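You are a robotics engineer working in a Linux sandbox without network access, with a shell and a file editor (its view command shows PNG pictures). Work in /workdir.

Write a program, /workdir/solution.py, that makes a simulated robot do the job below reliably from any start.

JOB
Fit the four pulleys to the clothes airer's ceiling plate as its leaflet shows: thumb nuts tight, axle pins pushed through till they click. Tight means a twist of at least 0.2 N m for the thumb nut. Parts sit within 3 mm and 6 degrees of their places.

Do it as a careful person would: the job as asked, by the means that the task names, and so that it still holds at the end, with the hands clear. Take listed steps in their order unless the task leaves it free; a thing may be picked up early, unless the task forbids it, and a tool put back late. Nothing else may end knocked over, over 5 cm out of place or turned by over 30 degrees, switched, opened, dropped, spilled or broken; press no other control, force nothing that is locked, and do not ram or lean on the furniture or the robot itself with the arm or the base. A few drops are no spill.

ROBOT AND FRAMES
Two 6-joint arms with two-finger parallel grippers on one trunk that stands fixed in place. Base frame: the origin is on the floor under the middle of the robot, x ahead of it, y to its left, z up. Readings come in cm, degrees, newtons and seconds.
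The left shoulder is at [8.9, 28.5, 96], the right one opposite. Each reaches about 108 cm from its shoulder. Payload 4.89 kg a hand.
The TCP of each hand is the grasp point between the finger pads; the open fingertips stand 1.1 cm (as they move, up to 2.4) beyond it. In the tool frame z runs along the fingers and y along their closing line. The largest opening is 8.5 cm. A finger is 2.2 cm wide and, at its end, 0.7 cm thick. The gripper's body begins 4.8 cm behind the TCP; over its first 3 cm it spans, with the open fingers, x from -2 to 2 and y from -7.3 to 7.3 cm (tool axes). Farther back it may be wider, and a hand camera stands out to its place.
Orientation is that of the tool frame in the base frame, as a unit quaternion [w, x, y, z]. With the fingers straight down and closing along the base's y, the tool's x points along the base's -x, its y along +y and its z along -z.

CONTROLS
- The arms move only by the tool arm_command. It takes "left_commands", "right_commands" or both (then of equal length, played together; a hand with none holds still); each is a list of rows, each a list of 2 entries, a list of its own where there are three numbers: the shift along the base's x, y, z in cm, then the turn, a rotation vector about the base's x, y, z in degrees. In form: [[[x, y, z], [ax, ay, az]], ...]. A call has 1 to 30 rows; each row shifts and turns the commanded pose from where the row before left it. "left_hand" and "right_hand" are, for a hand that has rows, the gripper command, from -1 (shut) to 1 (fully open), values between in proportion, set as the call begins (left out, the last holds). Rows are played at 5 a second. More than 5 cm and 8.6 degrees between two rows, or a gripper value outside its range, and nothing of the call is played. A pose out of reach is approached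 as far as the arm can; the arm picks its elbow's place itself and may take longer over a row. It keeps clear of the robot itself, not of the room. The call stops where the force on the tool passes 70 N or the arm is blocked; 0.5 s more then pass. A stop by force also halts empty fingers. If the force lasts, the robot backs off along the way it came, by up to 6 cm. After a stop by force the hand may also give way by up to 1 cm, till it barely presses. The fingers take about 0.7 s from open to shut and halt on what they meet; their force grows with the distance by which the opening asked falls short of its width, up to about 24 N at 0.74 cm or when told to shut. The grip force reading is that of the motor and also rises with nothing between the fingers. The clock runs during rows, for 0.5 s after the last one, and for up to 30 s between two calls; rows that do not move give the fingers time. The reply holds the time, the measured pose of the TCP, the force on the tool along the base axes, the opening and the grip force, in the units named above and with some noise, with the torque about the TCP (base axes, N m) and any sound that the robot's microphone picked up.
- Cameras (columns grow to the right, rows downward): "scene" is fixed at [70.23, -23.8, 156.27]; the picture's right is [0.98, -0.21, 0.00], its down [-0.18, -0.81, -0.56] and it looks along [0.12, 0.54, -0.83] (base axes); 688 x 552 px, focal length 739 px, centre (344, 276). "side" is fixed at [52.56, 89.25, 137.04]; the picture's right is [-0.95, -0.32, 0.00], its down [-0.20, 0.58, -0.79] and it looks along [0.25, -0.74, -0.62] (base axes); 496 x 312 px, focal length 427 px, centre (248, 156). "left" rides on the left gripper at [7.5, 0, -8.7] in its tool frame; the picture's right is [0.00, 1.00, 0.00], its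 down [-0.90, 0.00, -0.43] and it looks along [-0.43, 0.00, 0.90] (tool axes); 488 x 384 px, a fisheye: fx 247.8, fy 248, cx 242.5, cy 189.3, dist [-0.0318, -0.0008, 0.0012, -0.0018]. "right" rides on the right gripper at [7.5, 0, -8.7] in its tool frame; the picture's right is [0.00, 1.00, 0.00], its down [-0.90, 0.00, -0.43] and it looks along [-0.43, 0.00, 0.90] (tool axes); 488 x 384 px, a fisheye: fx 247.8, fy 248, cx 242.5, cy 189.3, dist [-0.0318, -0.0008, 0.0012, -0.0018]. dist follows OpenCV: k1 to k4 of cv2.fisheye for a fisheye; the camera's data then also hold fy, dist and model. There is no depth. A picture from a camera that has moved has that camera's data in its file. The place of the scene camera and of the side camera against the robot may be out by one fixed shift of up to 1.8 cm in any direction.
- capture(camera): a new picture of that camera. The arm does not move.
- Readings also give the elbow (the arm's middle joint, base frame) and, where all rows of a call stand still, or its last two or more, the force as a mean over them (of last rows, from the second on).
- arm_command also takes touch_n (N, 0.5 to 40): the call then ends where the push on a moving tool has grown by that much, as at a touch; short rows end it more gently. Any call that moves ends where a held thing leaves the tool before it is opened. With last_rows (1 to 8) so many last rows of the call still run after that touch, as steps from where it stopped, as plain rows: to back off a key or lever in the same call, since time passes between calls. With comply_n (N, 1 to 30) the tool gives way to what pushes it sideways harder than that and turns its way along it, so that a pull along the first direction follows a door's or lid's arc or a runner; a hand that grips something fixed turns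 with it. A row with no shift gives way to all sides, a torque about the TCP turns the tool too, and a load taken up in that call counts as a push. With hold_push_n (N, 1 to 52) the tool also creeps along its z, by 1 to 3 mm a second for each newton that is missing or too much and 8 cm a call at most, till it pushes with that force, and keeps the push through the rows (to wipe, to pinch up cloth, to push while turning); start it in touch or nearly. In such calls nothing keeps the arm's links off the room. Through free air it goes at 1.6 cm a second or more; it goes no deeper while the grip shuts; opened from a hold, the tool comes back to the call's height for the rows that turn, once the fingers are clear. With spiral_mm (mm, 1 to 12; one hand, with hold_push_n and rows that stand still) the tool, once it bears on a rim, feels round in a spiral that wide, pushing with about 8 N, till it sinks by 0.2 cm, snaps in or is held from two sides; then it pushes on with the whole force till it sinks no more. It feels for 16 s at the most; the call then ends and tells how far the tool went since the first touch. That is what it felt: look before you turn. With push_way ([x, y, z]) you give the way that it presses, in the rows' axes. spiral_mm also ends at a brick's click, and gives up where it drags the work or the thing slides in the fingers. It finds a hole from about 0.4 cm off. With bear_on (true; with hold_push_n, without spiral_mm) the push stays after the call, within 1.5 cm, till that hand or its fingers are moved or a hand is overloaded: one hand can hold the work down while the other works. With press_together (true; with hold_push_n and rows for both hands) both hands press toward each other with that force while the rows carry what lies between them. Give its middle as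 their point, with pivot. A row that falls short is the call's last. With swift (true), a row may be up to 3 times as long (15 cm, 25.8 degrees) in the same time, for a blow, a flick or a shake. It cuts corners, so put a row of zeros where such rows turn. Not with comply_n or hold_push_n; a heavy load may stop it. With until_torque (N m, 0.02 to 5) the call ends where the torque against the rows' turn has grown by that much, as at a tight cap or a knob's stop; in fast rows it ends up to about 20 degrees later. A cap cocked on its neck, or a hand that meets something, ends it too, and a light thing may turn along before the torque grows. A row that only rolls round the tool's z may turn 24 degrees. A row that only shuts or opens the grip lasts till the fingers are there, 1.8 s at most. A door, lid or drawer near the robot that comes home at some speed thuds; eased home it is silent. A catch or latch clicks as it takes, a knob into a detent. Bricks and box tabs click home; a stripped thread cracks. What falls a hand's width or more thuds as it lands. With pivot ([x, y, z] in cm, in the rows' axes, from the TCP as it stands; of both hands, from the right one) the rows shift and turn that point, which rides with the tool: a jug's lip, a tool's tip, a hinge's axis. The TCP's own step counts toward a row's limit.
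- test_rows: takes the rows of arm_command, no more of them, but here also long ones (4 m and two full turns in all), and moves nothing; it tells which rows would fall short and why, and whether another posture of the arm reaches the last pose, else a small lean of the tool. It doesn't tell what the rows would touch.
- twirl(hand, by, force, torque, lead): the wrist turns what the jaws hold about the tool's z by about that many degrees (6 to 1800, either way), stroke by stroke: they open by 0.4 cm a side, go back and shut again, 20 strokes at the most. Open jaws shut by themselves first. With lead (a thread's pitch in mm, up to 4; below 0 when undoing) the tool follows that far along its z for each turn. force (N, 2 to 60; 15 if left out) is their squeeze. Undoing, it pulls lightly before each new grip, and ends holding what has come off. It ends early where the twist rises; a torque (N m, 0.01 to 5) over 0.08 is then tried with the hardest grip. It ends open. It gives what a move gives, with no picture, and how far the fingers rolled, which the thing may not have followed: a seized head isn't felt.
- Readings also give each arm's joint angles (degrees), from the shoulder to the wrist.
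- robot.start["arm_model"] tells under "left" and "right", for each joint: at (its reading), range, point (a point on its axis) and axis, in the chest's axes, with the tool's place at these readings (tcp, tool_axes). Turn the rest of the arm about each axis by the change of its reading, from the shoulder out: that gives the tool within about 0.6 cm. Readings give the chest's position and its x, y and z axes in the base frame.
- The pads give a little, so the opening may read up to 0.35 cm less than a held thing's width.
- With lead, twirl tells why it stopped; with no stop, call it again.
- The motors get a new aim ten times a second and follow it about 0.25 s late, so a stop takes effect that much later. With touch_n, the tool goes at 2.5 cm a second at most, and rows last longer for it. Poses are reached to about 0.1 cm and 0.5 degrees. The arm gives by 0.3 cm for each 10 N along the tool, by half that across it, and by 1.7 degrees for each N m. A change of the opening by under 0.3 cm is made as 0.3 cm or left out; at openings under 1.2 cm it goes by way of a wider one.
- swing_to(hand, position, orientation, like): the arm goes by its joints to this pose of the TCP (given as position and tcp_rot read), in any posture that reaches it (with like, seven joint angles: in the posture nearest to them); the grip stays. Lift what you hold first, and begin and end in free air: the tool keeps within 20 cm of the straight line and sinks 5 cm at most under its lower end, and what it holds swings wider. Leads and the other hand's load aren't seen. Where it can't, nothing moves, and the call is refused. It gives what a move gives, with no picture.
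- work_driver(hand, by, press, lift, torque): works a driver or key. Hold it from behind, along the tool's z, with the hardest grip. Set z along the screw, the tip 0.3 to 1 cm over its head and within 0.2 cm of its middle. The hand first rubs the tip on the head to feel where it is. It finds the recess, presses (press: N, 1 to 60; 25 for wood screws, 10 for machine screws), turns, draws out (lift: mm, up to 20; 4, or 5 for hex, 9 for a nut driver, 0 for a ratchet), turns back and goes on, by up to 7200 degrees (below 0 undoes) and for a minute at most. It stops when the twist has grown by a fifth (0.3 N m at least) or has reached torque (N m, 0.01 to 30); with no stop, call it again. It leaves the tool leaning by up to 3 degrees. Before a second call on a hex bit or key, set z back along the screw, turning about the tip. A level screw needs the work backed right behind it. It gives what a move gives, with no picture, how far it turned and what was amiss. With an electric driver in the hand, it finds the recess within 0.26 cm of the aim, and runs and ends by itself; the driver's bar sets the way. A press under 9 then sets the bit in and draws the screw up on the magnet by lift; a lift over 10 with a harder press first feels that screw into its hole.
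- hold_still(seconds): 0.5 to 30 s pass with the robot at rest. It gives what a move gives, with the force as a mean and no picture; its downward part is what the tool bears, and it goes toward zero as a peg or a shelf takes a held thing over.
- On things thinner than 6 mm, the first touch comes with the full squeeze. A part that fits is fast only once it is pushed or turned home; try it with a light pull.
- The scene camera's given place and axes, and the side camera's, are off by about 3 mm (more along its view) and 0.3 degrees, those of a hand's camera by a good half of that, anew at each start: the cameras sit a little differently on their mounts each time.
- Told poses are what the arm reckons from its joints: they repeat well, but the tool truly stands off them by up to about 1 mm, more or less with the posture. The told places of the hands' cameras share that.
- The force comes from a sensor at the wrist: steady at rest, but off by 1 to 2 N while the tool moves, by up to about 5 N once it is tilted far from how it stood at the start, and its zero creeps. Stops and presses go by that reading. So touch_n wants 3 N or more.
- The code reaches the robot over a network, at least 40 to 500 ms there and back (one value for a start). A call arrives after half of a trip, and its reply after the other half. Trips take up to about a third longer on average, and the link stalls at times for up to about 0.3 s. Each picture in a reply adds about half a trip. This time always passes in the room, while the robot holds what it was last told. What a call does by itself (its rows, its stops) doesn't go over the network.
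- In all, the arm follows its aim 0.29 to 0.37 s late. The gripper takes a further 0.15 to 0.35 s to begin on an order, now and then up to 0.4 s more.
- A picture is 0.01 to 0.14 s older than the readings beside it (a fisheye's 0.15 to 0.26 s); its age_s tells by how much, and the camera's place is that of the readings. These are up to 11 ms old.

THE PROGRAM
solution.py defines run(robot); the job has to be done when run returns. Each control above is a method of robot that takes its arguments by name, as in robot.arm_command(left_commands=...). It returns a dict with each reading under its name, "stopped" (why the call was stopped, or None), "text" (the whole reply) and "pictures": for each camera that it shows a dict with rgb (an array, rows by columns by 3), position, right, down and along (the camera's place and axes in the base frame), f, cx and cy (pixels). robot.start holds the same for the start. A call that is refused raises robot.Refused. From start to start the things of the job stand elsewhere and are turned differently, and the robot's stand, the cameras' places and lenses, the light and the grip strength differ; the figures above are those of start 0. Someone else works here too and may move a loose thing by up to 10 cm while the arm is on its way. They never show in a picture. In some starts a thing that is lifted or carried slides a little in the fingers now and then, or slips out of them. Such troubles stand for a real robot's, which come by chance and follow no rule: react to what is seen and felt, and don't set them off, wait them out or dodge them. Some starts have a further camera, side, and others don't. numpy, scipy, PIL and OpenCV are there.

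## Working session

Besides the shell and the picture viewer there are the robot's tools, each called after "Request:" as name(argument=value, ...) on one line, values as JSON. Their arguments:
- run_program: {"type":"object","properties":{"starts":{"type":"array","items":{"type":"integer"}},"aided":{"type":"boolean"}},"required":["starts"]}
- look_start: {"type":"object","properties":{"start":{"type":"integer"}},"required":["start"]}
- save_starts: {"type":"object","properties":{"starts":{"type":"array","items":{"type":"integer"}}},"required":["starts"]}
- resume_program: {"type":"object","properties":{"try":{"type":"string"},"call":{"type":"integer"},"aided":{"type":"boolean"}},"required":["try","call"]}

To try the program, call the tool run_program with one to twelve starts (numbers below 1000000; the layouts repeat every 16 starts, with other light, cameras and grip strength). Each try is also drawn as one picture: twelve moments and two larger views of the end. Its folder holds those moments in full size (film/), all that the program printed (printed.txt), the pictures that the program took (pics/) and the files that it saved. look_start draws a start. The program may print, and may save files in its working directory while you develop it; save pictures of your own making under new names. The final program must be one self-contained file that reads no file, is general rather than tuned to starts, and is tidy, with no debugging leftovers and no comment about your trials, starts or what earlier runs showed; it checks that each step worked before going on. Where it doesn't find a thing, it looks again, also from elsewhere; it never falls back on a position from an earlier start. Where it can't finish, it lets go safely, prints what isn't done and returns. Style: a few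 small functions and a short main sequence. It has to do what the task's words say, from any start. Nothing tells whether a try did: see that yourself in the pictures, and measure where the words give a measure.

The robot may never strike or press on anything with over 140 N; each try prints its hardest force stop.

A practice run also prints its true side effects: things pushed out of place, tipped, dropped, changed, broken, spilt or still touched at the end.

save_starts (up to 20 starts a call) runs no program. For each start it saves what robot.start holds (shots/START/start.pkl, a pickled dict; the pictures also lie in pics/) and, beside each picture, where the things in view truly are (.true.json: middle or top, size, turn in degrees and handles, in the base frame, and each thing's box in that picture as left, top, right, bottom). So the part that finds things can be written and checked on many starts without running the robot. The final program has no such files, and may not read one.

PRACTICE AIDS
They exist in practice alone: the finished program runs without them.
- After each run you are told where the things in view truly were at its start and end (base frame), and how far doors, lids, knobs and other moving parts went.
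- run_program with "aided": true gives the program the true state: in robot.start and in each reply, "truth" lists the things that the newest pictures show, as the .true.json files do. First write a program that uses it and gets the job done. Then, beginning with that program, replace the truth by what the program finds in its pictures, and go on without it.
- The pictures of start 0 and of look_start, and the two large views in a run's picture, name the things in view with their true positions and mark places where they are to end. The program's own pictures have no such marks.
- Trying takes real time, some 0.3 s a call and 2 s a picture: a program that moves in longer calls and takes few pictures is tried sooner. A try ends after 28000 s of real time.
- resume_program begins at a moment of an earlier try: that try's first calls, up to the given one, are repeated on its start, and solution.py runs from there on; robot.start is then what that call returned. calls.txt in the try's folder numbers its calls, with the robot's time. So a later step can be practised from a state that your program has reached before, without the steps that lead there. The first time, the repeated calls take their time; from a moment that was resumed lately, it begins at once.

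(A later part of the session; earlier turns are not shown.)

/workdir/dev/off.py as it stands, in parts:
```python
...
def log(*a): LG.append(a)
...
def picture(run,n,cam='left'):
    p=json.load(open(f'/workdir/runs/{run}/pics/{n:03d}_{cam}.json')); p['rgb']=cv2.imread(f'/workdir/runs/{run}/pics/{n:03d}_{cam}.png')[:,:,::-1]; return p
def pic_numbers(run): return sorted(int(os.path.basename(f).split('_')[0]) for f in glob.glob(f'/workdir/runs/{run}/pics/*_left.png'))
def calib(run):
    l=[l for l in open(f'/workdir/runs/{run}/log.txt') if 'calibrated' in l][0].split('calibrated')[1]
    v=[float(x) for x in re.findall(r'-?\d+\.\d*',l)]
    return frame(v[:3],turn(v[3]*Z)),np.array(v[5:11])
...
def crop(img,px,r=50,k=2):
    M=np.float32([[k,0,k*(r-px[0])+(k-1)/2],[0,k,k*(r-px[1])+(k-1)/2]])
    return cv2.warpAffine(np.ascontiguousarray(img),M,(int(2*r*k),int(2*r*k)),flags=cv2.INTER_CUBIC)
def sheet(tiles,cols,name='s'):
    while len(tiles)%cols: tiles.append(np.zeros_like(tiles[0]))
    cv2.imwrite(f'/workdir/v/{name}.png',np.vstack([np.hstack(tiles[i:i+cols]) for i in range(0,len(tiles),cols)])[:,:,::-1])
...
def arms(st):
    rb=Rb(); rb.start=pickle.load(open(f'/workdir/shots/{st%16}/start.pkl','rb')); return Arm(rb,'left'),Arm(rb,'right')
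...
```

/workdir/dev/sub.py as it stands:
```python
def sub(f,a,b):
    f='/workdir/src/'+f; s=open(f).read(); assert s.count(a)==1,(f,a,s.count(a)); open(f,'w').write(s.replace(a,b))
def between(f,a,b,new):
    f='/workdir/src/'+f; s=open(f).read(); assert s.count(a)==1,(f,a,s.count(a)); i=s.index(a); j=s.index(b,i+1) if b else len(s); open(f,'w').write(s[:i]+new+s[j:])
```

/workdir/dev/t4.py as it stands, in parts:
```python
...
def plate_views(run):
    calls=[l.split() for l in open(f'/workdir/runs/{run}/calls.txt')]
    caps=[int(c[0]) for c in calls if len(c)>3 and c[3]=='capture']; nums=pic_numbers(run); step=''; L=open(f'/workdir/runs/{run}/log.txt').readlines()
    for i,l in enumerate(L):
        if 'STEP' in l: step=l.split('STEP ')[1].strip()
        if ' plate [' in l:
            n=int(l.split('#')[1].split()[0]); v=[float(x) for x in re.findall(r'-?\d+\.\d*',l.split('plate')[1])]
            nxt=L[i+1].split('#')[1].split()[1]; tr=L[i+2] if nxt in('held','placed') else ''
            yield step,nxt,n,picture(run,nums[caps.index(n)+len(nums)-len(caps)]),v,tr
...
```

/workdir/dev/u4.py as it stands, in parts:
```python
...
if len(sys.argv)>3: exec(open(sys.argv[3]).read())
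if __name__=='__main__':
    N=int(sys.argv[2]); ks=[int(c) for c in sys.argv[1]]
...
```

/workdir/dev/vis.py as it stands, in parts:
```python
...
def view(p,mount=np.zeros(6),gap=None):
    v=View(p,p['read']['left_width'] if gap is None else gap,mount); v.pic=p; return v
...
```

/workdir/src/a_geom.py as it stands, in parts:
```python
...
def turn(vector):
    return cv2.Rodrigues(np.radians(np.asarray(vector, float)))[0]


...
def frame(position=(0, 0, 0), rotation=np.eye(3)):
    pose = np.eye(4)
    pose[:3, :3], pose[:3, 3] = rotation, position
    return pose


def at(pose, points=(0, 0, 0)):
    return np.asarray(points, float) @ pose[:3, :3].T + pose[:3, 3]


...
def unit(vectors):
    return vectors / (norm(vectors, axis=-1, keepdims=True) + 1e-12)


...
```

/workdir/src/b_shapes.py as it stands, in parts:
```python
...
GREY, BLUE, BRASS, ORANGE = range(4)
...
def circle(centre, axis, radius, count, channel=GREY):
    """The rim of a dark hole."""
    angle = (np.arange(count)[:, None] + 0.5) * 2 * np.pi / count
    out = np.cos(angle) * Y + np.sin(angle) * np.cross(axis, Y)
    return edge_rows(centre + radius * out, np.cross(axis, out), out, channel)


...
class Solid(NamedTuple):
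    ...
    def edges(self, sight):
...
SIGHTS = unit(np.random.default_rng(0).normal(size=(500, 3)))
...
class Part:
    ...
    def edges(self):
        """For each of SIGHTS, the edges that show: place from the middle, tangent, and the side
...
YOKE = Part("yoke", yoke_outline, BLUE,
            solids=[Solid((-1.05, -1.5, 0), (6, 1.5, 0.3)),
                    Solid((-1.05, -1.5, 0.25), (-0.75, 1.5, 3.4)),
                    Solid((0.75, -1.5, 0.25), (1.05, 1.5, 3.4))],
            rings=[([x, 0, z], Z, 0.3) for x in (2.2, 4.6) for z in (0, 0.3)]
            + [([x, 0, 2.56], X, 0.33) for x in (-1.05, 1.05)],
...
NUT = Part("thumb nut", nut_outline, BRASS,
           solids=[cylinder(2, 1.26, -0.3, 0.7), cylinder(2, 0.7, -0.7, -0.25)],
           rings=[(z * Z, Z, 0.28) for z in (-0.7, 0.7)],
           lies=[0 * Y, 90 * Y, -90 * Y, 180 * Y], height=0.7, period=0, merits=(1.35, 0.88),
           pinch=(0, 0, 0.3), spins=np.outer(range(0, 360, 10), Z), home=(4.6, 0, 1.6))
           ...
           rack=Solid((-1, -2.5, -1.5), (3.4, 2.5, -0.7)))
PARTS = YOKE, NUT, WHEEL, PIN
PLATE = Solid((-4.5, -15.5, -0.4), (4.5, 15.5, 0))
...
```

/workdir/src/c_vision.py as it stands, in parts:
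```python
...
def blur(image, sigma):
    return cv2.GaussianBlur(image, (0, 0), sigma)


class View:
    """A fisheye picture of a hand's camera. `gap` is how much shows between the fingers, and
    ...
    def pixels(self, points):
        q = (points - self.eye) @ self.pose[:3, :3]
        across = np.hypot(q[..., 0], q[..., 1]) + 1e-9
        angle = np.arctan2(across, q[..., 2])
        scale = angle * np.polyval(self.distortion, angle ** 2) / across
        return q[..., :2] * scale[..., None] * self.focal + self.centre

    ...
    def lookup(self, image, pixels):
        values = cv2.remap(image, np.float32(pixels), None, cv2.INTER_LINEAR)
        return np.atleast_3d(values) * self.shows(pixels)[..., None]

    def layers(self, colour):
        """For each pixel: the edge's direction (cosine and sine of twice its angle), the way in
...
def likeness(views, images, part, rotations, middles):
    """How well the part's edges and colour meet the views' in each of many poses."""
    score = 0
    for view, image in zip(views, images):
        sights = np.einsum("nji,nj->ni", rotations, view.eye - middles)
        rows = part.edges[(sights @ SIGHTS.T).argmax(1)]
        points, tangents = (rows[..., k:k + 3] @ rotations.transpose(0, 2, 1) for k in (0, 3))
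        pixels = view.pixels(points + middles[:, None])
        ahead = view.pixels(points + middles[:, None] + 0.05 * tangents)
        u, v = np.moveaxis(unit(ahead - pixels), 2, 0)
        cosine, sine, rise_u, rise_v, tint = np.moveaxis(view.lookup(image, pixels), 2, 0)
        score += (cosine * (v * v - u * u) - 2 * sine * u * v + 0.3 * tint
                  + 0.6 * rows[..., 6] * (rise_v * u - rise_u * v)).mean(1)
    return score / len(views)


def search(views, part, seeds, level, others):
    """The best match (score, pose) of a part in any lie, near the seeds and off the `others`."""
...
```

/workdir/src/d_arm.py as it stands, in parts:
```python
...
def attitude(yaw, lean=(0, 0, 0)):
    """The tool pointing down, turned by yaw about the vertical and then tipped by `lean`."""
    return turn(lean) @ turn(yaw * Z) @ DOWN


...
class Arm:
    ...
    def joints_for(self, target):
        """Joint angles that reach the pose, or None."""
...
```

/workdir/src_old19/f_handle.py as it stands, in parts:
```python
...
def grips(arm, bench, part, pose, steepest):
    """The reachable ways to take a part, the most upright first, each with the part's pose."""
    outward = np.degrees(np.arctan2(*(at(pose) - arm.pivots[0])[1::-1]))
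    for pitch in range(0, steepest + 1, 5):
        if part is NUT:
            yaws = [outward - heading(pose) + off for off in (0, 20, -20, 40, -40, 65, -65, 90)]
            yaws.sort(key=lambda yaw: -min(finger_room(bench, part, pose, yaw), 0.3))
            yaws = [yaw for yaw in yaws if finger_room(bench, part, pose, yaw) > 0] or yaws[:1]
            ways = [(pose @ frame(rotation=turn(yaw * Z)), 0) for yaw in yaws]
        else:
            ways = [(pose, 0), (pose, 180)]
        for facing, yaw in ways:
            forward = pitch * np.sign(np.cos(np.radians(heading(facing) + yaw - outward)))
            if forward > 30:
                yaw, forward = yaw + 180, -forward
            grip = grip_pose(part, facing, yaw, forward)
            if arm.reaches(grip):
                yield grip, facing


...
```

```bash
cd /workdir; for s in 304 309 321 332; do echo == $s; sed -n '/INJECT topple wheel/,/STEP fit/p' runs/022_start$s/log.txt | grep -v "lower\|aim error\|plate\|TRUE\|STEP" | cut -c1-200 | head -26; done
```

```text
== 304
  337.4 # 159 INJECT topple wheel [ 0. 90.  0.] True
  351.4 # 164 take wheel [78.67 47.58 75.84] 176.61 [ -3.55 -59.89   0.  ] [-0.12 -0.05 -0.02] [-3.5  2.6 -2.9]
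  353.5 # 165   width 3.72 3.69
  354.9 # 167 carry 0 0 0 0 1 1 1 2 2 2 3 3 3 3 3 2 2 2 1 1 0 0
  376.6 # 178 search wheel [86.05 41.49 73.25] 8 3 1.43 [86.19 41.57 72.67] [-1.    0.05 -0.04]
  392.8 # 184 search wheel [86.19 41.57 72.67] 2.50 3 1.44 [86.18 41.57 72.72] [-1.   -0.02 -0.01]
  392.8 # 184 move left [86.17 41.57 72.72] [-1.   -0.02 -0.01] to [86.17 41.57 73.8 ] [0. 0. 1.] -85.22 [60.24  5.04 -0.  ]
  407.4 # 187 take wheel [85.86 41.91 74.71] -51.71 [-22.9  -19.41   0.  ] [ 0.03 -0.03  0.01] [-1.4  0.4 -1.7]
  409.6 # 188   width 3.81 3.69
  411.0 # 190 carry 2 2 2 2 2 2 2 2 2 0 0 0 0 0 0 0
  430.7 # 201 search wheel [86.17 41.57 73.79] 8 3 1.24 [86.6  41.73 73.95] [-0.01  0.57  0.82]
  445.4 # 207 search wheel [86.6  41.73 73.95] 2.50 3 1.26 [86.59 41.74 73.94] [0.   0.59 0.81]
  455.7 # 209   spot wheel [86.48 41.57 73.8 ] 92.58 1.55
  460.6 # 212 take wheel [86.48 41.57 75.5 ] -87.42 [ 0. -0.  0.] [0.05 0.01 1.76] [ 0.  -0.5 -0.3]
  460.6 # 212 SETBACK set wheel 1 the fingers met something beside the wheel
  471.4 # 220 search wheel [86.48 41.57 73.79] 8 3 1.26 [86.6  41.73 73.97] [-0.01  0.56  0.83]
  486.1 # 226 search wheel [86.6  41.73 73.97] 2.50 3 1.26 [86.61 41.74 73.95] [0.   0.59 0.81]
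  493.8 # 228   spot wheel [75.09 47.68 74.35] -2.84 1.75
  497.0 # 230 take wheel [75.09 47.68 76.05] -2.84 [ 0. -0.  0.] [-0.04  0.01 -0.02] [ 0.1 -0.6 -0.4]
  499.4 # 231   width 3.72 3.69
  500.8 # 233 carry 0 0 0 0 0 0 0 0 0 0 0 0 0 0 0 0 0 0
  505.2 # 235 held wheel [-0.11  0.03 -0.  ] 0.72
  514.9 # 242 placed wheel [0.06 0.02 0.  ] 1.00
== 309
  343.9 # 147 INJECT topple wheel [ 0. 90.  0.] True
  356.4 # 150 take wheel [81.17 40.08 76.  ] 174.97 [ -5.26 -59.77   0.  ] [-0.03 -0.04  0.03] [-0.7 -1.7  0.3]
  359.0 # 151   width 3.71 3.69
  360.7 # 153 carry 0 0 0 0 0 1 2 3 3 3 2 2 2 2 2 1 2 2 2 2 2 2 2 0 0 0
  383.9 # 164 search wheel [74.55 31.96 73.41] 8 3 1.46 [74.85 31.9  72.73] [-1.    0.01  0.04]
  400.9 # 170 search wheel [74.85 31.9  72.73] 2.50 3 1.47 [74.87 31.9  72.73] [-1.   -0.02  0.05]
  400.9 # 170 move left [74.87 31.89 72.73] [-1.   -0.02  0.05] to [88.87 29.89 73.99] [0. 0. 1.] -132.65 [ 46.17 -42.53   0.  ]
  421.4 # 175 take wheel [75.08 31.84 75.06] 146.38 [12.33 21.81 -0.  ] [ 0.1  -0.02 -0.  ] [-0.5 -0.4 -0.3]
  423.3 # 176   width 3.78 3.68
  425.0 # 178 carry 0 2 3 3 3 3 3 3 3 4 4 4 4 4 4 4 4 4 4 4 3 3 3 4 4 4 4 3 3 2 1 1 1 1 1 1 0 0 0 0 0 0 0
  437.1 # 181    STOPPED stopped in row 5 (left hand): the arm was blocked (forearm on something outside); the commanded pose is now th e measured one
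  452.4 # 190 search wheel [88.87 29.89 73.98] 8 3 1.43 [91.28 31.22 72.77] [-1.   -0.02 -0.05]
  468.8 # 196 search wheel [91.28 31.22 72.77] 2.50 3 1.45 [91.26 31.25 72.73] [-1.   -0.    0.05]
  468.8 # 196 move left [91.26 31.24 72.73] [-1.   -0.    0.05] to [89.26 31.24 73.99] [0. 0. 1.] -132.65 [ 45.93 -42.3    0.  ]
  484.0 # 199 take wheel [91.29 31.04 75.06] 105.68 [24.29  5.97 -0.  ] [0.   0.02 0.04] [-0.7 -0.2  0.2]
  485.7 # 200   width 3.78 3.68
  487.5 # 202 carry 2 3 3 3 3 3 3 3 3 2 3 3 3 2 2 0 0 0 0 0 0 0 0 0 0 0 0 0 0 0 0 0 0 0 0 0
  497.0 # 204 SETBACK set wheel 1 the arm fell short
  497.0 # 204 carry 0 0 0 0 0 0 0 0 0 0 0 0 0 0 0 0 0 0 0 0 0 2 2 3 3 3 2 3 3 3 3 4 4 4 3 3
  522.3 # 214 search wheel [90.71 32.   73.31] 8 3 1.45 [91.06 31.39 72.73] [-1.   -0.02  0.02]
  538.2 # 220 search wheel [91.06 31.39 72.73] 2.50 3 1.46 [91.04 31.38 72.71] [-1.   -0.    0.04]
  538.2 # 220 move left [91.04 31.38 72.71] [-1.   -0.    0.04] to [89.04 29.38 73.99] [0. 0. 1.] -132.65 [ 46.14 -42.5    0.  ]
  556.4 # 225 take wheel [91.07 31.17 75.05] 107.52 [24.07  6.78 -0.  ] [-0.01  0.01 -0.04] [-0.7 -0.1  0.2]
  558.9 # 226   width 3.78 3.68
  560.7 # 228 carry 2 2 2 2 2 3 3 3 2 2 2 2 2 2 2 0 0 0 0 0 0 0 0 0 0 0 0 0 0 0 0 0 0 0 0 0 0
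  571.9 # 231    STOPPED stopped in row 4 (left hand): the arm was blocked (forearm on something outside); the commanded pose is now th e measured one
== 321
  345.9 # 162 INJECT topple wheel [ 0. 90.  0.] True
  359.6 # 167 take wheel [75.79 46.78 75.86] -178.95 [  1.1  -59.99   0.  ] [-0.04 -0.03  0.  ] [-0.7 -1.7  1.7]
  361.1 # 168   width 3.73 3.69
  362.5 # 170 carry 0 0 0 0 1 1 1 1 1 1 1 1 1 1 1 1 1 1 1 1 0 0 0
  383.9 # 181 search wheel [77.17 40.8  73.27] 8 3 1.41 [77.14 41.02 72.71] [-1.   -0.03 -0.02]
  400.0 # 187 search wheel [77.14 41.02 72.71] 2.50 3 1.42 [77.16 41.03 72.65] [-1.   -0.03 -0.02]
  400.0 # 187 move left [77.16 41.04 72.65] [-1.   -0.03 -0.02] to [77.16 41.04 73.96] [0. 0. 1.] -95.16 [62.75 -5.67  0.  ]
  420.4 # 192 take wheel [77.23 41.11 74.76] -151.15 [-12.55  21.63   0.  ] [0.17 0.06 0.43] [ 0.8 -1.1  0.3]
  420.4 # 192 SETBACK set wheel 1 the fingers met something beside the wheel
  432.9 # 200 search wheel [77.16 41.03 72.65] 8 3 1.42 [77.13 41.01 72.67] [-1.    0.    0.03]
  447.6 # 206 search wheel [77.13 41.01 72.67] 2.50 3 1.41 [77.21 41.08 72.56] [-1.    0.01  0.03]
  447.6 # 206 move left [77.22 41.07 72.56] [-1.    0.01  0.03] to [77.22 41.07 73.83] [0. 0. 1.] -95.16 [61.25 -5.53  0.  ]
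  464.6 # 210 take wheel [76.93 41.37 74.86] -47.71 [-21.94 -20.47   0.  ] [0.02 0.06 0.03] [ 0.2 -1.4  1. ]
  466.5 # 211   width 3.73 3.69
  467.9 # 213 carry 0 0 0 0 0 0 0 0 0 0 0 0 0 0 0 0 0
  489.2 # 224 search wheel [77.22 41.07 73.82] 8 3 1.23 [77.07 41.16 73.96] [0.02 0.65 0.76]
  504.0 # 230 search wheel [77.07 41.16 73.96] 2.50 3 1.22 [77.11 41.14 73.89] [-0.01 -0.22  0.98]
  510.7 # 232   spot wheel [77.21 41.35 73.81] 81.87 1.69
  514.5 # 234 take wheel [77.21 41.35 75.51] 81.87 [ 0. -0.  0.] [0.03 0.   0.08] [-0.3  0.1 -0.4]
  516.9 # 235   width 3.75 3.69
  518.2 # 237 carry 0 0 0 0 0 0 0 0 0 0 0 0
  521.4 # 239 held wheel [-0.19  0.07  0.  ] 0.79
  533.8 # 251 placed wheel [ 0.03 -0.03  0.  ] 0.86
== 332
  464.8 # 218 INJECT topple wheel [ 0. 90.  0.] True
  473.2 # 222 take wheel [64.9  42.53 76.24] 11.50 [  5.98 -29.4    0.  ] [ 0.06 -0.02 -0.02] [-1.1  1.  -0.3]
  475.0 # 223   width 3.72 3.69
  476.6 # 225 carry 0 0 2 3 3 3 3 3 3 3 3 3 2 2 2 2 1 0 0 0 0 0 0
  483.8 # 227    STOPPED stopped in row 5 (left hand): the arm was blocked (forearm on something outside); the commanded pose is now th e measured one
  498.6 # 236 search wheel [81.99 38.76 73.08] 8 3 1.44 [82.24 38.42 72.62] [-1.    0.01 -0.04]
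  515.4 # 242 search wheel [82.24 38.42 72.62] 2.50 3 1.44 [82.23 38.46 72.63] [-1.    0.    0.04]
  515.4 # 242 move left [82.23 38.46 72.63] [-1.    0.    0.04] to [82.23 38.46 73.78] [0. 0. 1.] -132.13 [ 46.63 -42.17   0.  ]
  530.8 # 246 take wheel [82.41 38.24 74.65] 130.65 [19.09 16.14 -0.  ] [-0.04 -0.01  0.01] [-2.  -0.4  1.1]
  533.0 # 247   width 3.80 3.69
  534.6 # 249 carry 0 0 0 0 0 0 0 0 0 0 0 0 0 0 0 0 0 0 0 0 0 0 0 0 0 0 0 0 0 0 0 0 0 0 0 0 0 0 0 0
  544.9 # 251    STOPPED stopped in row 10 (left hand): the arm was blocked (forearm on something outside); the commanded pose is now t he measured one
  544.9 # 251 SETBACK set wheel 1 the arm was stopped on its way
  544.9 # 251 carry 0 0 0 0 0 0 0 0 0 0 0 0 0 0 0 0 0 0 0 0 0 0 0 0 0 0 0 0 0 0 0 0 0 0 0 0 0 0 0
  575.9 # 264 search wheel [82.23 38.46 72.63] 8 3 1.44 [82.13 38.5  72.64] [-1.    0.01 -0.03]
  591.1 # 270 search wheel [82.13 38.5  72.64] 2.50 3 1.43 [82.12 38.53 72.62] [-1.   -0.03  0.04]
  591.1 # 270 move left [82.13 38.53 72.62] [-1.   -0.03  0.04] to [82.13 38.53 73.78] [0. 0. 1.] -132.13 [ 46.34 -41.91   0.  ]
  608.3 # 275 take wheel [82.36 38.37 74.64] 148.16 [13.33 21.15 -0.  ] [-0.   -0.07  0.09] [-1.3 -0.6  0.9]
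  610.7 # 276   width 3.77 3.69
  612.3 # 278 carry 0 0 0 0 0 0 0 0 0 0 0 0 0 0 0 0 0 0 0 0 0 0 0 0 0 0 0 0 0 0 0 0 0 0 0 0 0 0 0 0 0 0 0
  623.3 # 280    STOPPED stopped in row 13 (left hand): the arm was blocked (forearm on something outside); the commanded pose is now t he measured one
  623.3 # 280 SETBACK set wheel 1 the arm was stopped on its way
  623.3 # 280 carry 0 0 0 0 0 0 0 0 0 0 0 0 0 0 0 0 0 0 0 0 0 0 0 0 0 0 0 0 0 0 0 0 0 0 0 0 0 0 0 0 0 0 0
  655.5 # 294 search wheel [82.09 38.55 72.51] 8 3 1.43 [82.07 38.47 72.61] [-1.    0.01 -0.03]
  670.9 # 300 search wheel [82.07 38.47 72.61] 2.50 3 1.44 [82.06 38.48 72.63] [-1.   -0.01  0.03]
  670.9 # 300 move left [82.06 38.48 72.63] [-1.   -0.01  0.03] to [82.06 38.48 73.78] [0. 0. 1.] -132.13 [ 46.68 -42.22   0.  ]
```

```bash
cd /workdir/dev; cat > u6.py <<'E'
from off import *
L,R=arms(12)
print(L.rest,L.ranges.T,L.pivots,L.axes,at(L.rest_pose),sep='\n')
def links(arm,angles):
    chain,P=np.eye(4),[]
    for pivot,axis,angle in zip(arm.pivots,arm.axes,angles-arm.rest):
        P.append(at(chain,pivot)); chain=chain@frame(pivot,turn(angle*axis))@frame(-pivot)
    return np.array(P)
for tag,p,yaw,lean in (('332 hit',(82.23,38.46,73.78),-132.1,(46.6,-42.2,0)),('309 hit',(88.87,29.89,74),-132.6,(46.2,-42.5,0)),('306 ok',(74.01,32.54,73.85),-135.5,(43.7,-44.5,0)),('304 ok',(86.17,41.57,73.8),-85.2,(60.2,5,0)),('321 ok',(77.2,41,73.9),-95,(61,-5.5,0)),('310 ok',(69.1,34.3,73.1),-4,(4.2,60.8,0)),('304 take ok',(80,47.5,74.4),176.6,(-3.5,-59.9,0))):
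    T=frame(p,attitude(yaw,lean))@frame((0,0,-1.95)); a=L.joints_for(T); print(tag,a); print('   ',*links(L,a)[2:].round(0))
E
python u6.py; cd ..; for s in 322 323 336; do echo == $s; sed -n '/INJECT topple wheel/,/STEP fit/p' runs/022_start$s/log.txt | grep  "move\|SETB\|STOPP\|take" | cut -c1-200 | head -26; done; sed -n '/INJECT topple wheel/,/STEP fit/p' runs/022_start309/log.txt | grep  "move\|SETB\|STOPP\|take" | cut -c1-200 | tail -5
```

```text
[-16.59 -15.11 115.82 100.76  90.03 -16.57]
[[-170.  -95.    2.  -66. -170. -175.]
 [ 170.  112.  164.  273.  170.  175.]]
[[  6.02  42.    96.02]
 [  9.95  28.77  96.02]
 [ -4.4   38.17 137.05]
 [ 32.52  49.15 129.77]
 [ 36.13  36.98 129.77]
 [ 45.73  39.83 119.78]]
[[ 0.    0.   -1.  ]
 [-0.29  0.96  0.  ]
 [-0.29  0.96  0.  ]
 [ 0.29 -0.96  0.  ]
 [ 0.96  0.29  0.  ]
 [-0.   -0.    1.  ]]
[ 45.75  39.85 105.57]
332 hit [   6.83   65.79   88.13  202.35  136.58 -147.15]
    [ 44.  37. 113.] [62. 35. 78.] [60. 22. 78.] [73. 28. 81.]
309 hit [  12.95   71.28   70.07  185.2   140.62 -141.17]
    [ 45.  32. 110.] [69. 27. 79.] [66. 14. 79.] [79. 19. 81.]
306 ok [  13.03   61.52  101.29  208.52  138.37 -143.88]
    [ 42.  33. 116.] [54. 30. 79.] [51. 18. 79.] [64. 23. 81.]
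304 ok [  6.65  72.14  46.92  99.82 148.47 -67.69]
    [ 46.  37. 109.] [80. 33. 90.] [79. 20. 90.] [87. 28. 82.]
321 ok [  8.44  59.62  80.25 133.86 151.07 -82.98]
    [ 42.  36. 118.] [67. 32. 88.] [65. 20. 88.] [76. 27. 82.]
310 ok [-2.78 81.54 19.86 40.62 95.86 -3.32]
    [ 48.  43. 102.] [86. 45. 95.] [87. 32. 95.] [83. 33. 81.]
304 take ok [-22.59  59.7  108.58 225.58  67.76 166.29]
    [ 40.  55. 117.] [48. 58. 79.] [52. 47. 79.] [66. 48. 82.]
== 322
  385.4 # 170 take wheel [79.56 40.1  76.34] 6.04 [  3.16 -29.83   0.  ] [ 0.04  0.11 -0.01] [0.4 0.4 2.4]
  427.6 # 190 move left [72.64 32.17 72.65] [-1.   -0.    0.05] to [72.64 32.17 74.02] [0. 0. 1.] -134.29 [ 44.56 -43.46   0.  ]
  444.3 # 193 take wheel [72.7  32.1  74.75] 126.01 [20.13 14.82 -0.  ] [ 0.03 -0.01  0.04] [2.5 1.5 0.9]
  504.5 # 220 take wheel [72.73 31.83 75.58] 48.87 [ 0. -0.  0.] [-0.03 -0.01 -0.  ] [ 0.9  0.3 -0.5]
  511.1 # 224    STOPPED stopped in row 8 (left hand): the held thing left the tool; the commanded pose is now the measured one 
  511.1 # 224 SETBACK set wheel 1 the part slipped out of the fingers
  540.7 # 238 move left [84.08 29.08 74.7 ] [-1.    0.03 -0.03] to [92.08 29.08 73.88] [0. 0. 1.] 135.71 [-43.8  -44.91   0.  ]
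  540.7 # 238 SETBACK set wheel 1 a pose is out of reach
  577.5 # 252 move left [84.06 29.1  74.7 ] [-1.    0.01 -0.04] to [92.06 29.1  73.88] [0. 0. 1.] -134.29 [ 44.71 -43.61   0.  ]
  592.0 # 255 take wheel [84.86 28.12 75.98] 128.40 [19.07 16.18 -0.  ] [0.05 0.03 0.04] [ 2.7  1.7 -0.8]
  654.0 # 282 take wheel [75.79 39.58 76.13] 7.68 [ 0. -0.  0.] [ 0.05 -0.06 -0.08] [ 0.9  0.7 -0.1]
== 323
  296.3 # 140 take wheel [82.34 38.28 76.38] 0.89 [  0.47 -30.     0.  ] [ 0.06 -0.05  0.03] [-0.5 -0.6 -0.3]
  338.7 # 160 move left [95.4  28.49 72.73] [-1.    0.    0.05] to [95.4  26.49 73.96] [0. 0. 1.] 89.84 [-63.     0.17   0.  ]
  355.9 # 165 take wheel [95.3  28.29 75.07] 84.85 [24.71 -4.18  0.  ] [0.   0.02 0.03] [1.3 0.7 0.6]
  395.2 # 185 move left [96.41 24.84 72.68] [-1.   -0.01  0.04] to [96.41 26.84 73.95] [0. 0. 1.] -135.16 [ 43.79 -44.03   0.  ]
  413.3 # 188 take wheel [96.31 25.23 74.98] -76.12 [-29.07  -7.41   0.  ] [-0.06 -0.03 -0.  ] [-2.2 -0.2 -1.8]
  423.3 # 193    STOPPED stopped in row 7 (left hand): the arm was blocked (forearm on something outside); the commanded pose is now th e measured one
  453.0 # 208 move left [93.24 24.48 72.68] [-1.    0.01  0.03] to [77.24  6.48 72.7 ] [-1.  0.  0.] 89.84 [-0.25  0.    0.  ]
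  474.6 # 211 take wheel [93.78 25.07 74.88] 41.52 [-1.5  -1.33  0.  ] [-0.01  0.   -0.  ] [ 0.3  0.3 -0.6]
  514.3 # 231 move left [77.26  6.46 72.68] [-1.    0.02 -0.03] to [77.26  6.46 74.07] [0. 0. 1.] 179.84 [ -0.17 -62.68   0.  ]
  529.4 # 234 take wheel [77.29  6.37 74.79] 112.07 [23.22  9.26 -0.  ] [ 0.09  0.05 -0.01] [1.7 1.4 1.2]
  587.0 # 259 take wheel [88.45 38.32 76.17] 2.69 [ 0. -0.  0.] [ 0.08 -0.05  0.07] [ 0.5  0.7 -0.2]
== 336
  477.9 # 210 take wheel [78.62 47.65 75.81] 177.00 [ -3.14 -59.92   0.  ] [-0.05  0.07  0.01] [-0.5  1.  -0.5]
  518.9 # 230 move left [86.09 41.76 72.56] [-1.   -0.    0.05] to [86.09 39.76 73.77] [0. 0. 1.] -130.20 [ 46.34 -39.16   0.  ]
  537.9 # 233 take wheel [86.24 42.15 74.86] -126.57 [-25.72  15.64   0.  ] [0.04 0.06 0.05] [0.2 1.8 0.2]
  547.1 # 238    STOPPED stopped in row 7 (left hand): the arm was blocked (forearm on something outside); the commanded pose is now th e measured one
  585.5 # 257 take wheel [86.88 38.61 75.46] 51.25 [ 0. -0.  0.] [-0.02 -0.01  0.05] [ 0.2  0.4 -0.3]
  497.0 # 204 SETBACK set wheel 1 the arm fell short
  538.2 # 220 move left [91.04 31.38 72.71] [-1.   -0.    0.04] to [89.04 29.38 73.99] [0. 0. 1.] -132.65 [ 46.14 -42.5    0.  ]
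  556.4 # 225 take wheel [91.07 31.17 75.05] 107.52 [24.07  6.78 -0.  ] [-0.01  0.01 -0.04] [-0.7 -0.1  0.2]
  571.9 # 231    STOPPED stopped in row 4 (left hand): the arm was blocked (forearm on something outside); the commanded pose is now th e measured one
  612.9 # 250 take wheel [88.59 29.84 75.66] 41.52 [ 0. -0.  0.] [ 0.01  0.03 -0.01] [ 1.1 -0.6  0.8]
```

View /workdir/runs/022_start332/film.png

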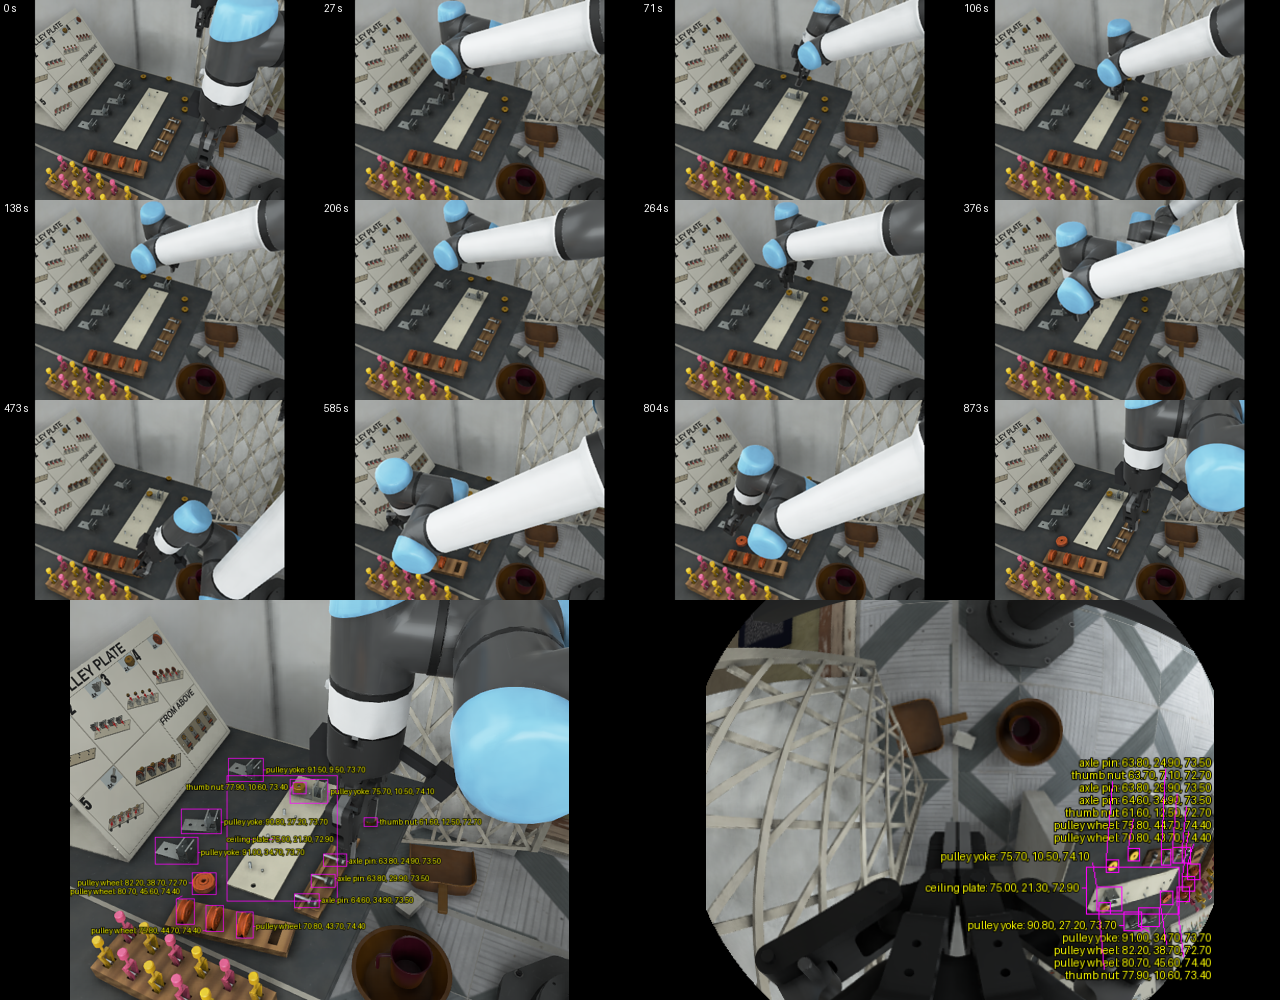

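```bash
cd /workdir/dev; cat > t6.py <<'E'
from off import *
def cap_pic(run,n):
    calls=[l.split() for l in open(f'/workdir/runs/{run}/calls.txt')]
    caps=[int(c[0]) for c in calls if len(c)>3 and c[3]=='capture']; nums=pic_numbers(run)
    i=caps.index(n)+len(nums)-len(caps); return [picture(run,nums[k]) for k in (i-2,i-1,i)]
def nut_searches(run):
    L=open(f'/workdir/runs/{run}/log.txt').readlines()
    for i,l in enumerate(L):
        if 'search thumb nut' in l and ' 2.50 ' in l:
            v=[float(x) for x in re.findall(r'-?\d+\.\d*',l.split('nut')[1])]; n=int(l.split('#')[1].split()[0])
            tr=next((x for x in L[i:] if 'TRUE gripped' in x),'')
            yield n,np.array(v[5:8]),np.array(v[8:11]),v[4],re.findall(r'tilt (\d+)',tr),cap_pic(run,n)
if __name__=='__main__':
  tiles=[]
  for run in ['022_start310','022_start304','022_start321','022_start323']:
    plate,mount=calib(run)
    for k,(n,c,ax,s,tr,pics) in enumerate(nut_searches(run)):
        if k>2: break
        print(run,n,c,ax,s,tr)
        for p in pics: tiles.append(crop(p['rgb'],View(p,8.5,mount).pixels(c),32,3))
  sheet(tiles,6)
E
python t6.py
```

```text
022_start310 60 [69.12 34.32 73.39] [ 0.95  0.31 -0.02] 1.07 ['90']
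022_start310 83 [69.11 34.88 72.76] [-0. -0.  1.] 1.21 ['180']
022_start310 134 [84.49 39.06 73.12] [0.01 0.13 0.99] 1.19 ['180']
022_start304 59 [96.75 13.35 72.56] [ 0.02 -0.01  1.  ] 1.27 ['1']
022_start321 60 [89.96  5.61 73.36] [ 0.85  0.52 -0.08] 1.03 ['90']
022_start321 84 [90.17  5.79 72.7 ] [-0.22 -0.04  0.98] 1.39 ['0']
022_start323 58 [71.94  2.02 72.76] [-0.12 -0.07  0.99] 1.34 ['0']
```

View /workdir/v/s.png

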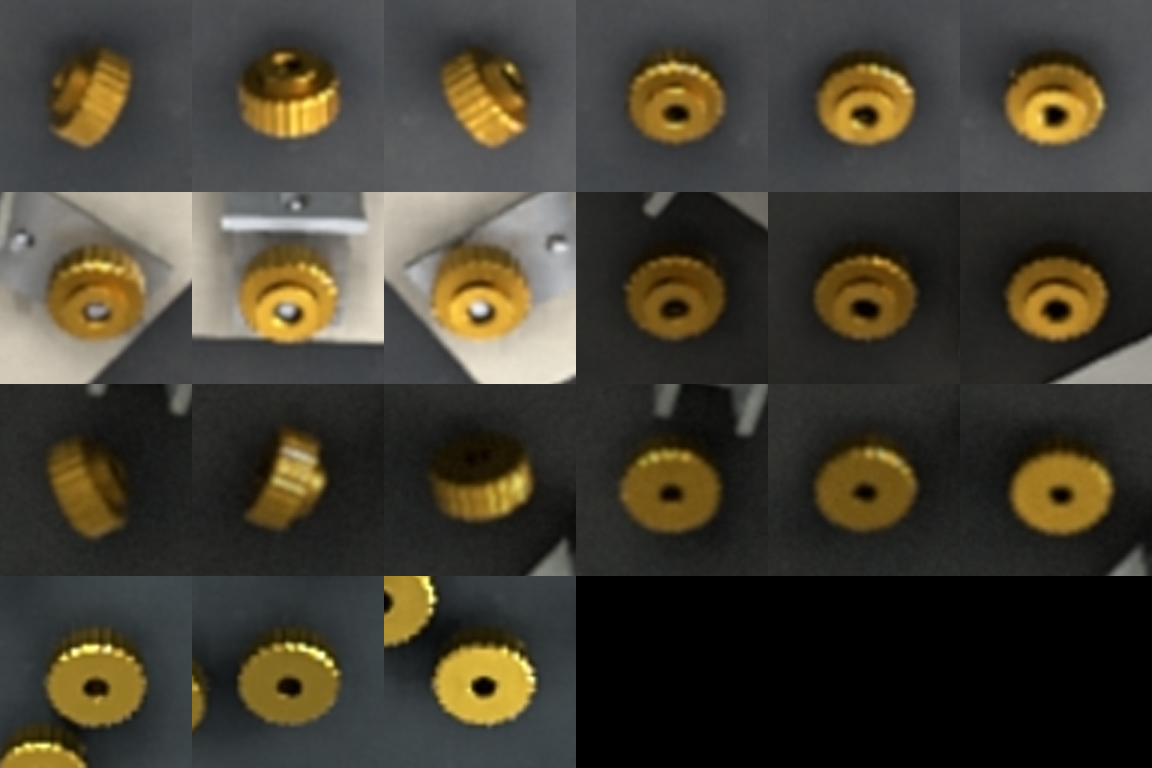

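```bash
cd /workdir/dev; cat > t7.py <<'E'
from t6 import *
from dataclasses import replace
sets=[]
for run in ['022_start310','022_start304','022_start321','022_start323','022_start309','022_start322','022_start332','022_start336']:
    plate,mount=calib(run)
    for k,(n,c,ax,s,tr,pics) in enumerate(nut_searches(run)):
        if k<3: sets.append((run,n,c,[View(p,8.5,mount) for p in pics],plate[2,3]-0.4))
pickle.dump([(r,n,c) for r,n,c,_,_ in sets],open('/tmp/ns.pkl','wb'))
def seeds_at(c,level):
    t=np.arange(-2.5,2.5,0.3); return np.array(list(product(t,t,(0.6,1.4,2.2))))+np.r_[c[:2],level]
def polish(views,images,part,R,m):
    f=lambda x:-likeness(views,images,part,(turn(x[3:]*30)@R)[None],(m+x[:3])[None])[0]
    from scipy.optimize import minimize
    best=min((minimize(f,x0,method='Powell',options=dict(xtol=.02,ftol=1e-3)) for x0 in [np.r_[d*R[:,2],0,0,0] for d in (-0.3,0,0.3)]),key=lambda r:r.fun)
    return -best.fun,turn(best.x[3:]*30)@R,m+best.x[:3]
if __name__=='__main__':
  tiles=[]
  for run,n,c,views,level in sets:
    s,pose=search(views,NUT,seeds_at(c,level),level,[]); R,m=pose[:3,:3],at(pose,NUT.middle)
    images=[blur(v.layers(BRASS),0.5) for v in views]
    a=polish(views,images,NUT,R,m); b=polish(views,images,NUT,R@turn(180*X),m)
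    print(run,n,round(s,2),'|',round(a[0],2),a[1][:,2],a[2]-[0,0,level],'|',round(b[0],2),b[1][:,2],b[2]-[0,0,level])
    for _,R,m in (a,b):
        v=views[1]; t=crop((np.clip(v.rgb/np.percentile(v.rgb,99),0,1)*255).astype(np.uint8),v.pixels(c),24,4)
        rows=NUT.edges[(R.T@(v.eye-m)@SIGHTS.T).argmax()]
        for q in v.pixels(rows[:,:3]@R.T+m): cv2.circle(t,tuple(((q-v.pixels(c)+24)*4+1.5).round().astype(int).tolist()),1,(0,255,255),-1)
        tiles.append(t)
  sheet(tiles,6)
E
python t7.py
```

```text
022_start310 60 1.07 | 1.07 [-1.    0.05 -0.02] [69.12 34.32  1.24] | 1.0 [ 1.   -0.06  0.03] [68.78 34.37  1.22]
022_start310 83 1.21 | 1.28 [ 0.08 -0.09  0.99] [69.16 34.9   0.42] | 1.17 [ 0.12 -0.03 -0.99] [69.21 34.91  0.69]
022_start310 134 1.18 | 1.18 [ 0.06 -0.11  0.99] [84.49 39.05  0.97] | 1.05 [-0.02  0.14 -0.99] [84.53 39.    1.28]
022_start304 59 1.27 | 1.28 [ 0.03 -0.05  1.  ] [96.78 13.36  0.56] | 1.2 [ 0.11 -0.07 -0.99] [96.81 13.35  0.81]
022_start321 60 1.03 | 1.03 [-0.74 -0.66 -0.08] [89.96  5.61  1.42] | 0.93 [0.74 0.67 0.1 ] [89.72  5.39  1.33]
022_start321 84 1.39 | 1.38 [-0.15  0.12  0.98] [90.16  5.8   0.75] | 1.05 [ 0.35 -0.14 -0.93] [90.13  5.83  1.02]
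022_start323 58 1.34 | 1.34 [-0.06  0.1   0.99] [71.9   2.02  0.69] | 1.03 [ 0.2  -0.24 -0.95] [71.89  2.09  1.05]
022_start309 56 1.38 | 1.38 [-0.09  0.1   0.99] [68.59  3.9   0.68] | 1.05 [ 0.1  -0.12 -0.99] [68.56  3.94  0.99]
022_start322 60 1.02 | 1.02 [0.69 0.72 0.01] [74.75 10.41  1.25] | 0.92 [-0.72 -0.69  0.03] [74.94 10.7   1.31]
022_start322 85 1.38 | 1.38 [-0.09  0.11  0.99] [74.72 10.29  0.69] | 1.05 [ 0.32 -0.16 -0.93] [74.72 10.34  0.97]
022_start332 112 1.39 | 1.38 [-0.13  0.13  0.98] [81.96  1.14  0.73] | 1.07 [ 0.3  -0.23 -0.93] [81.89  1.24  1.08]
022_start336 59 0.96 | 0.96 [ 0.37 -0.93 -0.1 ] [92.32 11.45  1.44] | 0.91 [-0.31  0.95  0.  ] [92.49 11.11  1.38]
022_start336 83 1.03 | 1.03 [ 0.69  0.72 -0.02] [86.49 23.66  1.37] | 0.96 [-0.69 -0.72  0.02] [86.78 23.92  1.32]
022_start336 107 1.37 | 1.37 [-0.09  0.12  0.99] [86.51 23.58  0.73] | 1.05 [ 0.33 -0.22 -0.92] [86.43 23.69  1.08]
```

View /workdir/v/s.png

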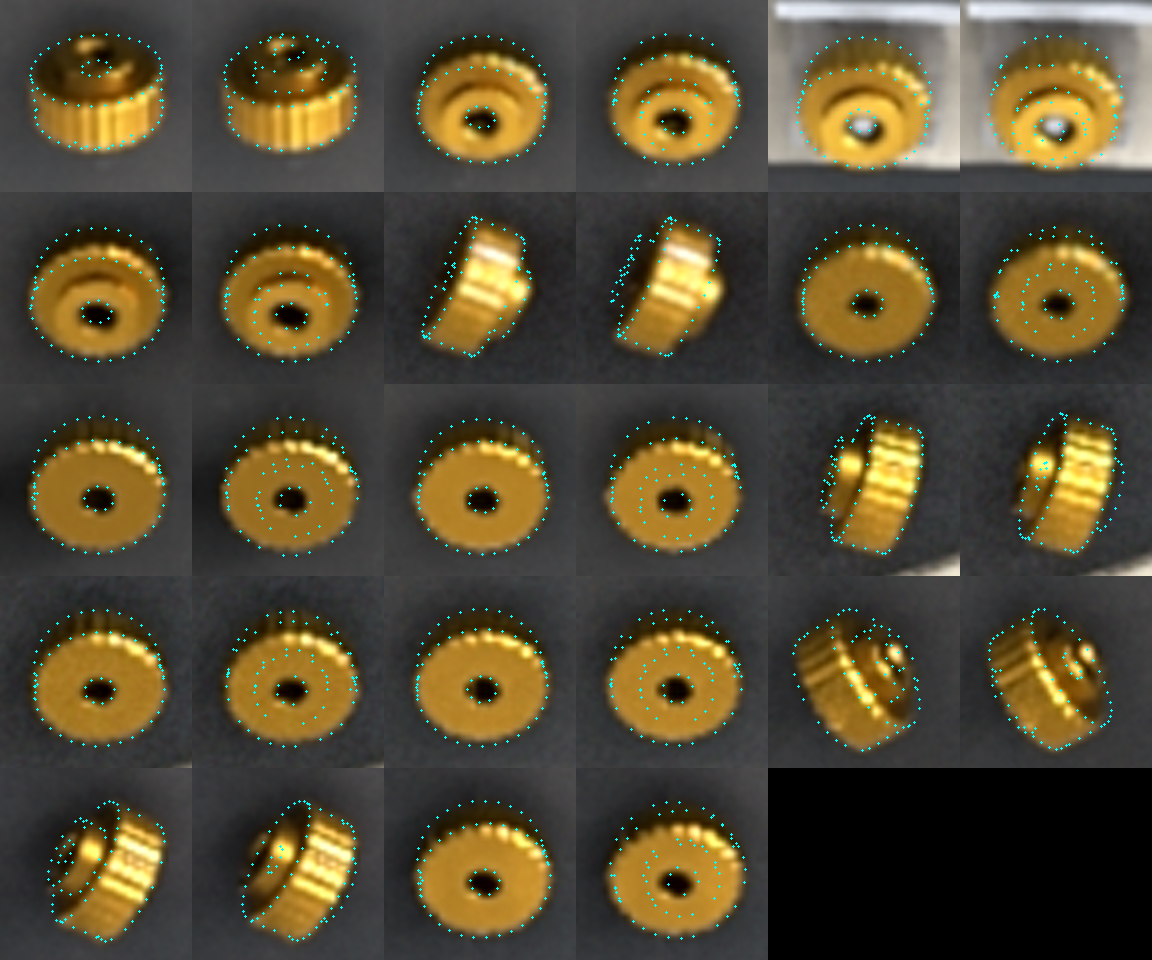

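```bash
cd /workdir/dev; python - <<'E'
from sub import *
sub('c_vision.py','''    return score / len(views)
''','''        if part is NUT:
            pixels = view.pixels(NUT_FACE @ rotations.transpose(0, 2, 1) + middles[:, None])
            marks = norm(view.lookup(image, pixels)[..., :2], axis=2).mean(1)
            score -= 0.7 * marks * np.clip(2 * unit(sights)[:, 2] - 0.4, 0, 1)
    return score / len(views)
''')
sub('b_shapes.py','''PARTS = YOKE''','''NUT_FACE = circle(0.7 * Z, Z, 0.75, 16)[:, :3]   # plain on top, where the underside has its hub
PARTS = YOKE''')
E
python t7.py; sed -i 's/cylinder(2, 0.7, -0.7, -0.25)/cylinder(2, 0.75, -0.7, -0.15)/; s/cylinder(2, 1.26, -0.3, 0.7)/cylinder(2, 1.26, -0.2, 0.7)/' ../src/b_shapes.py; echo; python t7.py; cat u3r.py | head -30
```

```text
022_start310 60 1.01 | 1.02 [ 1.   -0.05  0.05] [68.78 34.36  1.24] | 0.9 [-1.    0.04 -0.07] [69.16 34.29  1.22]
022_start310 83 1.17 | 1.17 [ 0.08 -0.04 -1.  ] [69.2  34.9   0.69] | 0.94 [0.38 0.06 0.92] [69.11 34.87  0.43]
022_start310 134 1.05 | 1.05 [ 0.04 -0.04 -1.  ] [84.51 39.05  1.29] | 0.81 [-0.    0.01  1.  ] [84.48 39.03  1.01]
022_start304 59 1.21 | 1.2 [ 0.11 -0.07 -0.99] [96.81 13.35  0.82] | 0.99 [ 0.32 -0.06  0.94] [96.71 13.38  0.58]
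022_start321 60 1.0 | 0.99 [-0.75 -0.65 -0.09] [89.95  5.59  1.39] | 0.88 [0.74 0.67 0.06] [89.68  5.38  1.39]
022_start321 84 1.34 | 1.33 [-0.09  0.06  0.99] [90.14  5.83  0.73] | 1.05 [ 0.4  -0.1  -0.91] [90.11  5.86  1.04]
022_start323 58 1.31 | 1.31 [-0.05  0.08  1.  ] [71.9   2.02  0.68] | 1.03 [ 0.22 -0.23 -0.95] [71.89  2.08  1.03]
022_start309 56 1.36 | 1.36 [-0.06  0.05  1.  ] [68.58  3.91  0.66] | 1.06 [ 0.17 -0.16 -0.97] [68.57  3.93  0.99]
022_start322 60 1.0 | 0.99 [ 0.71  0.71 -0.01] [74.71 10.44  1.24] | 0.81 [-0.72 -0.69  0.03] [74.99 10.64  1.18]
022_start322 85 1.34 | 1.34 [-0.06  0.09  0.99] [74.71 10.3   0.69] | 1.05 [ 0.33 -0.15 -0.93] [74.72 10.33  0.96]
022_start332 112 1.35 | 1.35 [-0.16  0.09  0.98] [81.97  1.16  0.73] | 1.06 [ 0.2  -0.22 -0.96] [81.92  1.22  1.05]
022_start336 59 0.96 | 0.95 [ 0.36 -0.93 -0.1 ] [92.32 11.45  1.45] | 0.79 [-0.29  0.96 -0.02] [92.48 11.09  1.38]
022_start336 83 1.03 | 1.03 [ 0.71  0.7  -0.03] [86.49 23.65  1.33] | 0.81 [-0.71 -0.7  -0.01] [86.76 23.9   1.32]
022_start336 107 1.33 | 1.32 [-0.07  0.05  1.  ] [86.49 23.61  0.71] | 1.04 [ 0.14 -0.21 -0.97] [86.46 23.66  1.08]

022_start310 60 0.97 | 0.97 [ 0.99 -0.07  0.08] [68.7  34.29  1.27] | 0.85 [-1.    0.05 -0.07] [69.17 34.29  1.25]
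022_start310 83 1.22 | 1.22 [ 0.05 -0.05 -1.  ] [69.21 34.89  0.7 ] | 0.94 [0.36 0.   0.93] [69.08 34.9   0.45]
022_start310 134 1.1 | 1.09 [ 0.02 -0.01 -1.  ] [84.49 39.05  1.36] | 0.82 [ 0.04 -0.1   0.99] [84.46 39.09  1.03]
022_start304 59 1.24 | 1.24 [ 0.06 -0.03 -1.  ] [96.82 13.35  0.83] | 1.0 [ 0.34 -0.08  0.94] [96.67 13.39  0.62]
022_start321 60 0.98 | 0.98 [-0.75 -0.66 -0.06] [89.96  5.62  1.4 ] | 0.83 [0.72 0.69 0.07] [89.67  5.35  1.38]
022_start321 84 1.36 | 1.36 [-0.07  0.09  0.99] [90.13  5.81  0.72] | 1.04 [-0.02  0.12 -0.99] [90.1   5.83  1.32]
022_start323 58 1.33 | 1.32 [-0.02  0.08  1.  ] [71.89  2.03  0.66] | 1.04 [ 0.1  -0.38 -0.92] [71.88  2.16  1.15]
022_start309 56 1.38 | 1.37 [-0.03  0.07  1.  ] [68.57  3.91  0.66] | 1.04 [ 0.42 -0.05 -0.9 ] [68.4   3.94  1.17]
022_start322 60 0.97 | 0.97 [ 0.71  0.71 -0.01] [74.7  10.39  1.17] | 0.74 [-0.66 -0.75 -0.09] [75.14 10.79  1.21]
022_start322 85 1.35 | 1.35 [-0.05  0.06  1.  ] [74.73 10.31  0.67] | 1.04 [-0.05  0.12 -0.99] [74.71 10.28  1.2 ]
022_start332 112 1.37 | 1.37 [-0.13  0.06  0.99] [81.96  1.19  0.71] | 1.07 [ 0.26 -0.32 -0.91] [81.86  1.26  1.16]
022_start336 59 0.96 | 0.95 [ 0.32 -0.94 -0.09] [92.33 11.48  1.45] | 0.75 [-0.26  0.96 -0.03] [92.39 11.12  1.51]
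022_start336 83 1.01 | 1.0 [ 0.7   0.72 -0.04] [86.47 23.6   1.3 ] | 0.76 [-0.68 -0.74 -0.02] [86.83 23.96  1.27]
022_start336 107 1.34 | 1.34 [-0.08  0.06  1.  ] [86.5  23.61  0.69] | 1.05 [-0.06  0.12 -0.99] [86.46 23.58  1.26]
import pickle,numpy as np,sys
np.set_printoptions(suppress=True,precision=1)
R=sum((pickle.load(open(f'/tmp/u3_{i}.pkl','rb')) for i in (0,1)),[])
for name in ('yoke','thumb nut','wheel','axle pin'):
    Q=[r for r in R if r['part']==name]
    if not Q: continue
    def tilt(r):
        p=r['pose']; a=np.degrees(np.arccos(p[2,2 if 'nut' in name else 0])); t=r['t']['tilt']
        return min(abs(a-t),abs(180-a-t)) if name!='thumb nut' else abs(a-t)
    ok=[r for r in Q if np.linalg.norm(r['err'])<.45 and tilt(r)<12]
    print(name,len(ok),'/',len(Q),'dt',round(np.mean([r['dt'] for r in Q]),1),'err max',np.abs([r['err'] for r in ok]).max(0),'mean',np.mean([r['err'] for r in ok],axis=0).round(2),'tilt',round(max(map(tilt,ok)),1))
    print('  scores',np.sort([r['sc'] for r in ok]).round(2).tolist()[:10],' none:',np.sort([r['sc0'] for r in Q if r['d0']>2.5])[::-1].round(2).tolist()[:8])
    for r in Q:
        if not any(r is o for o in ok): print('  BAD',r['key'],round(r['sc'],2),r['err'],round(tilt(r)),r['t']['tilt'],r['t']['foot_top_z'])
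```

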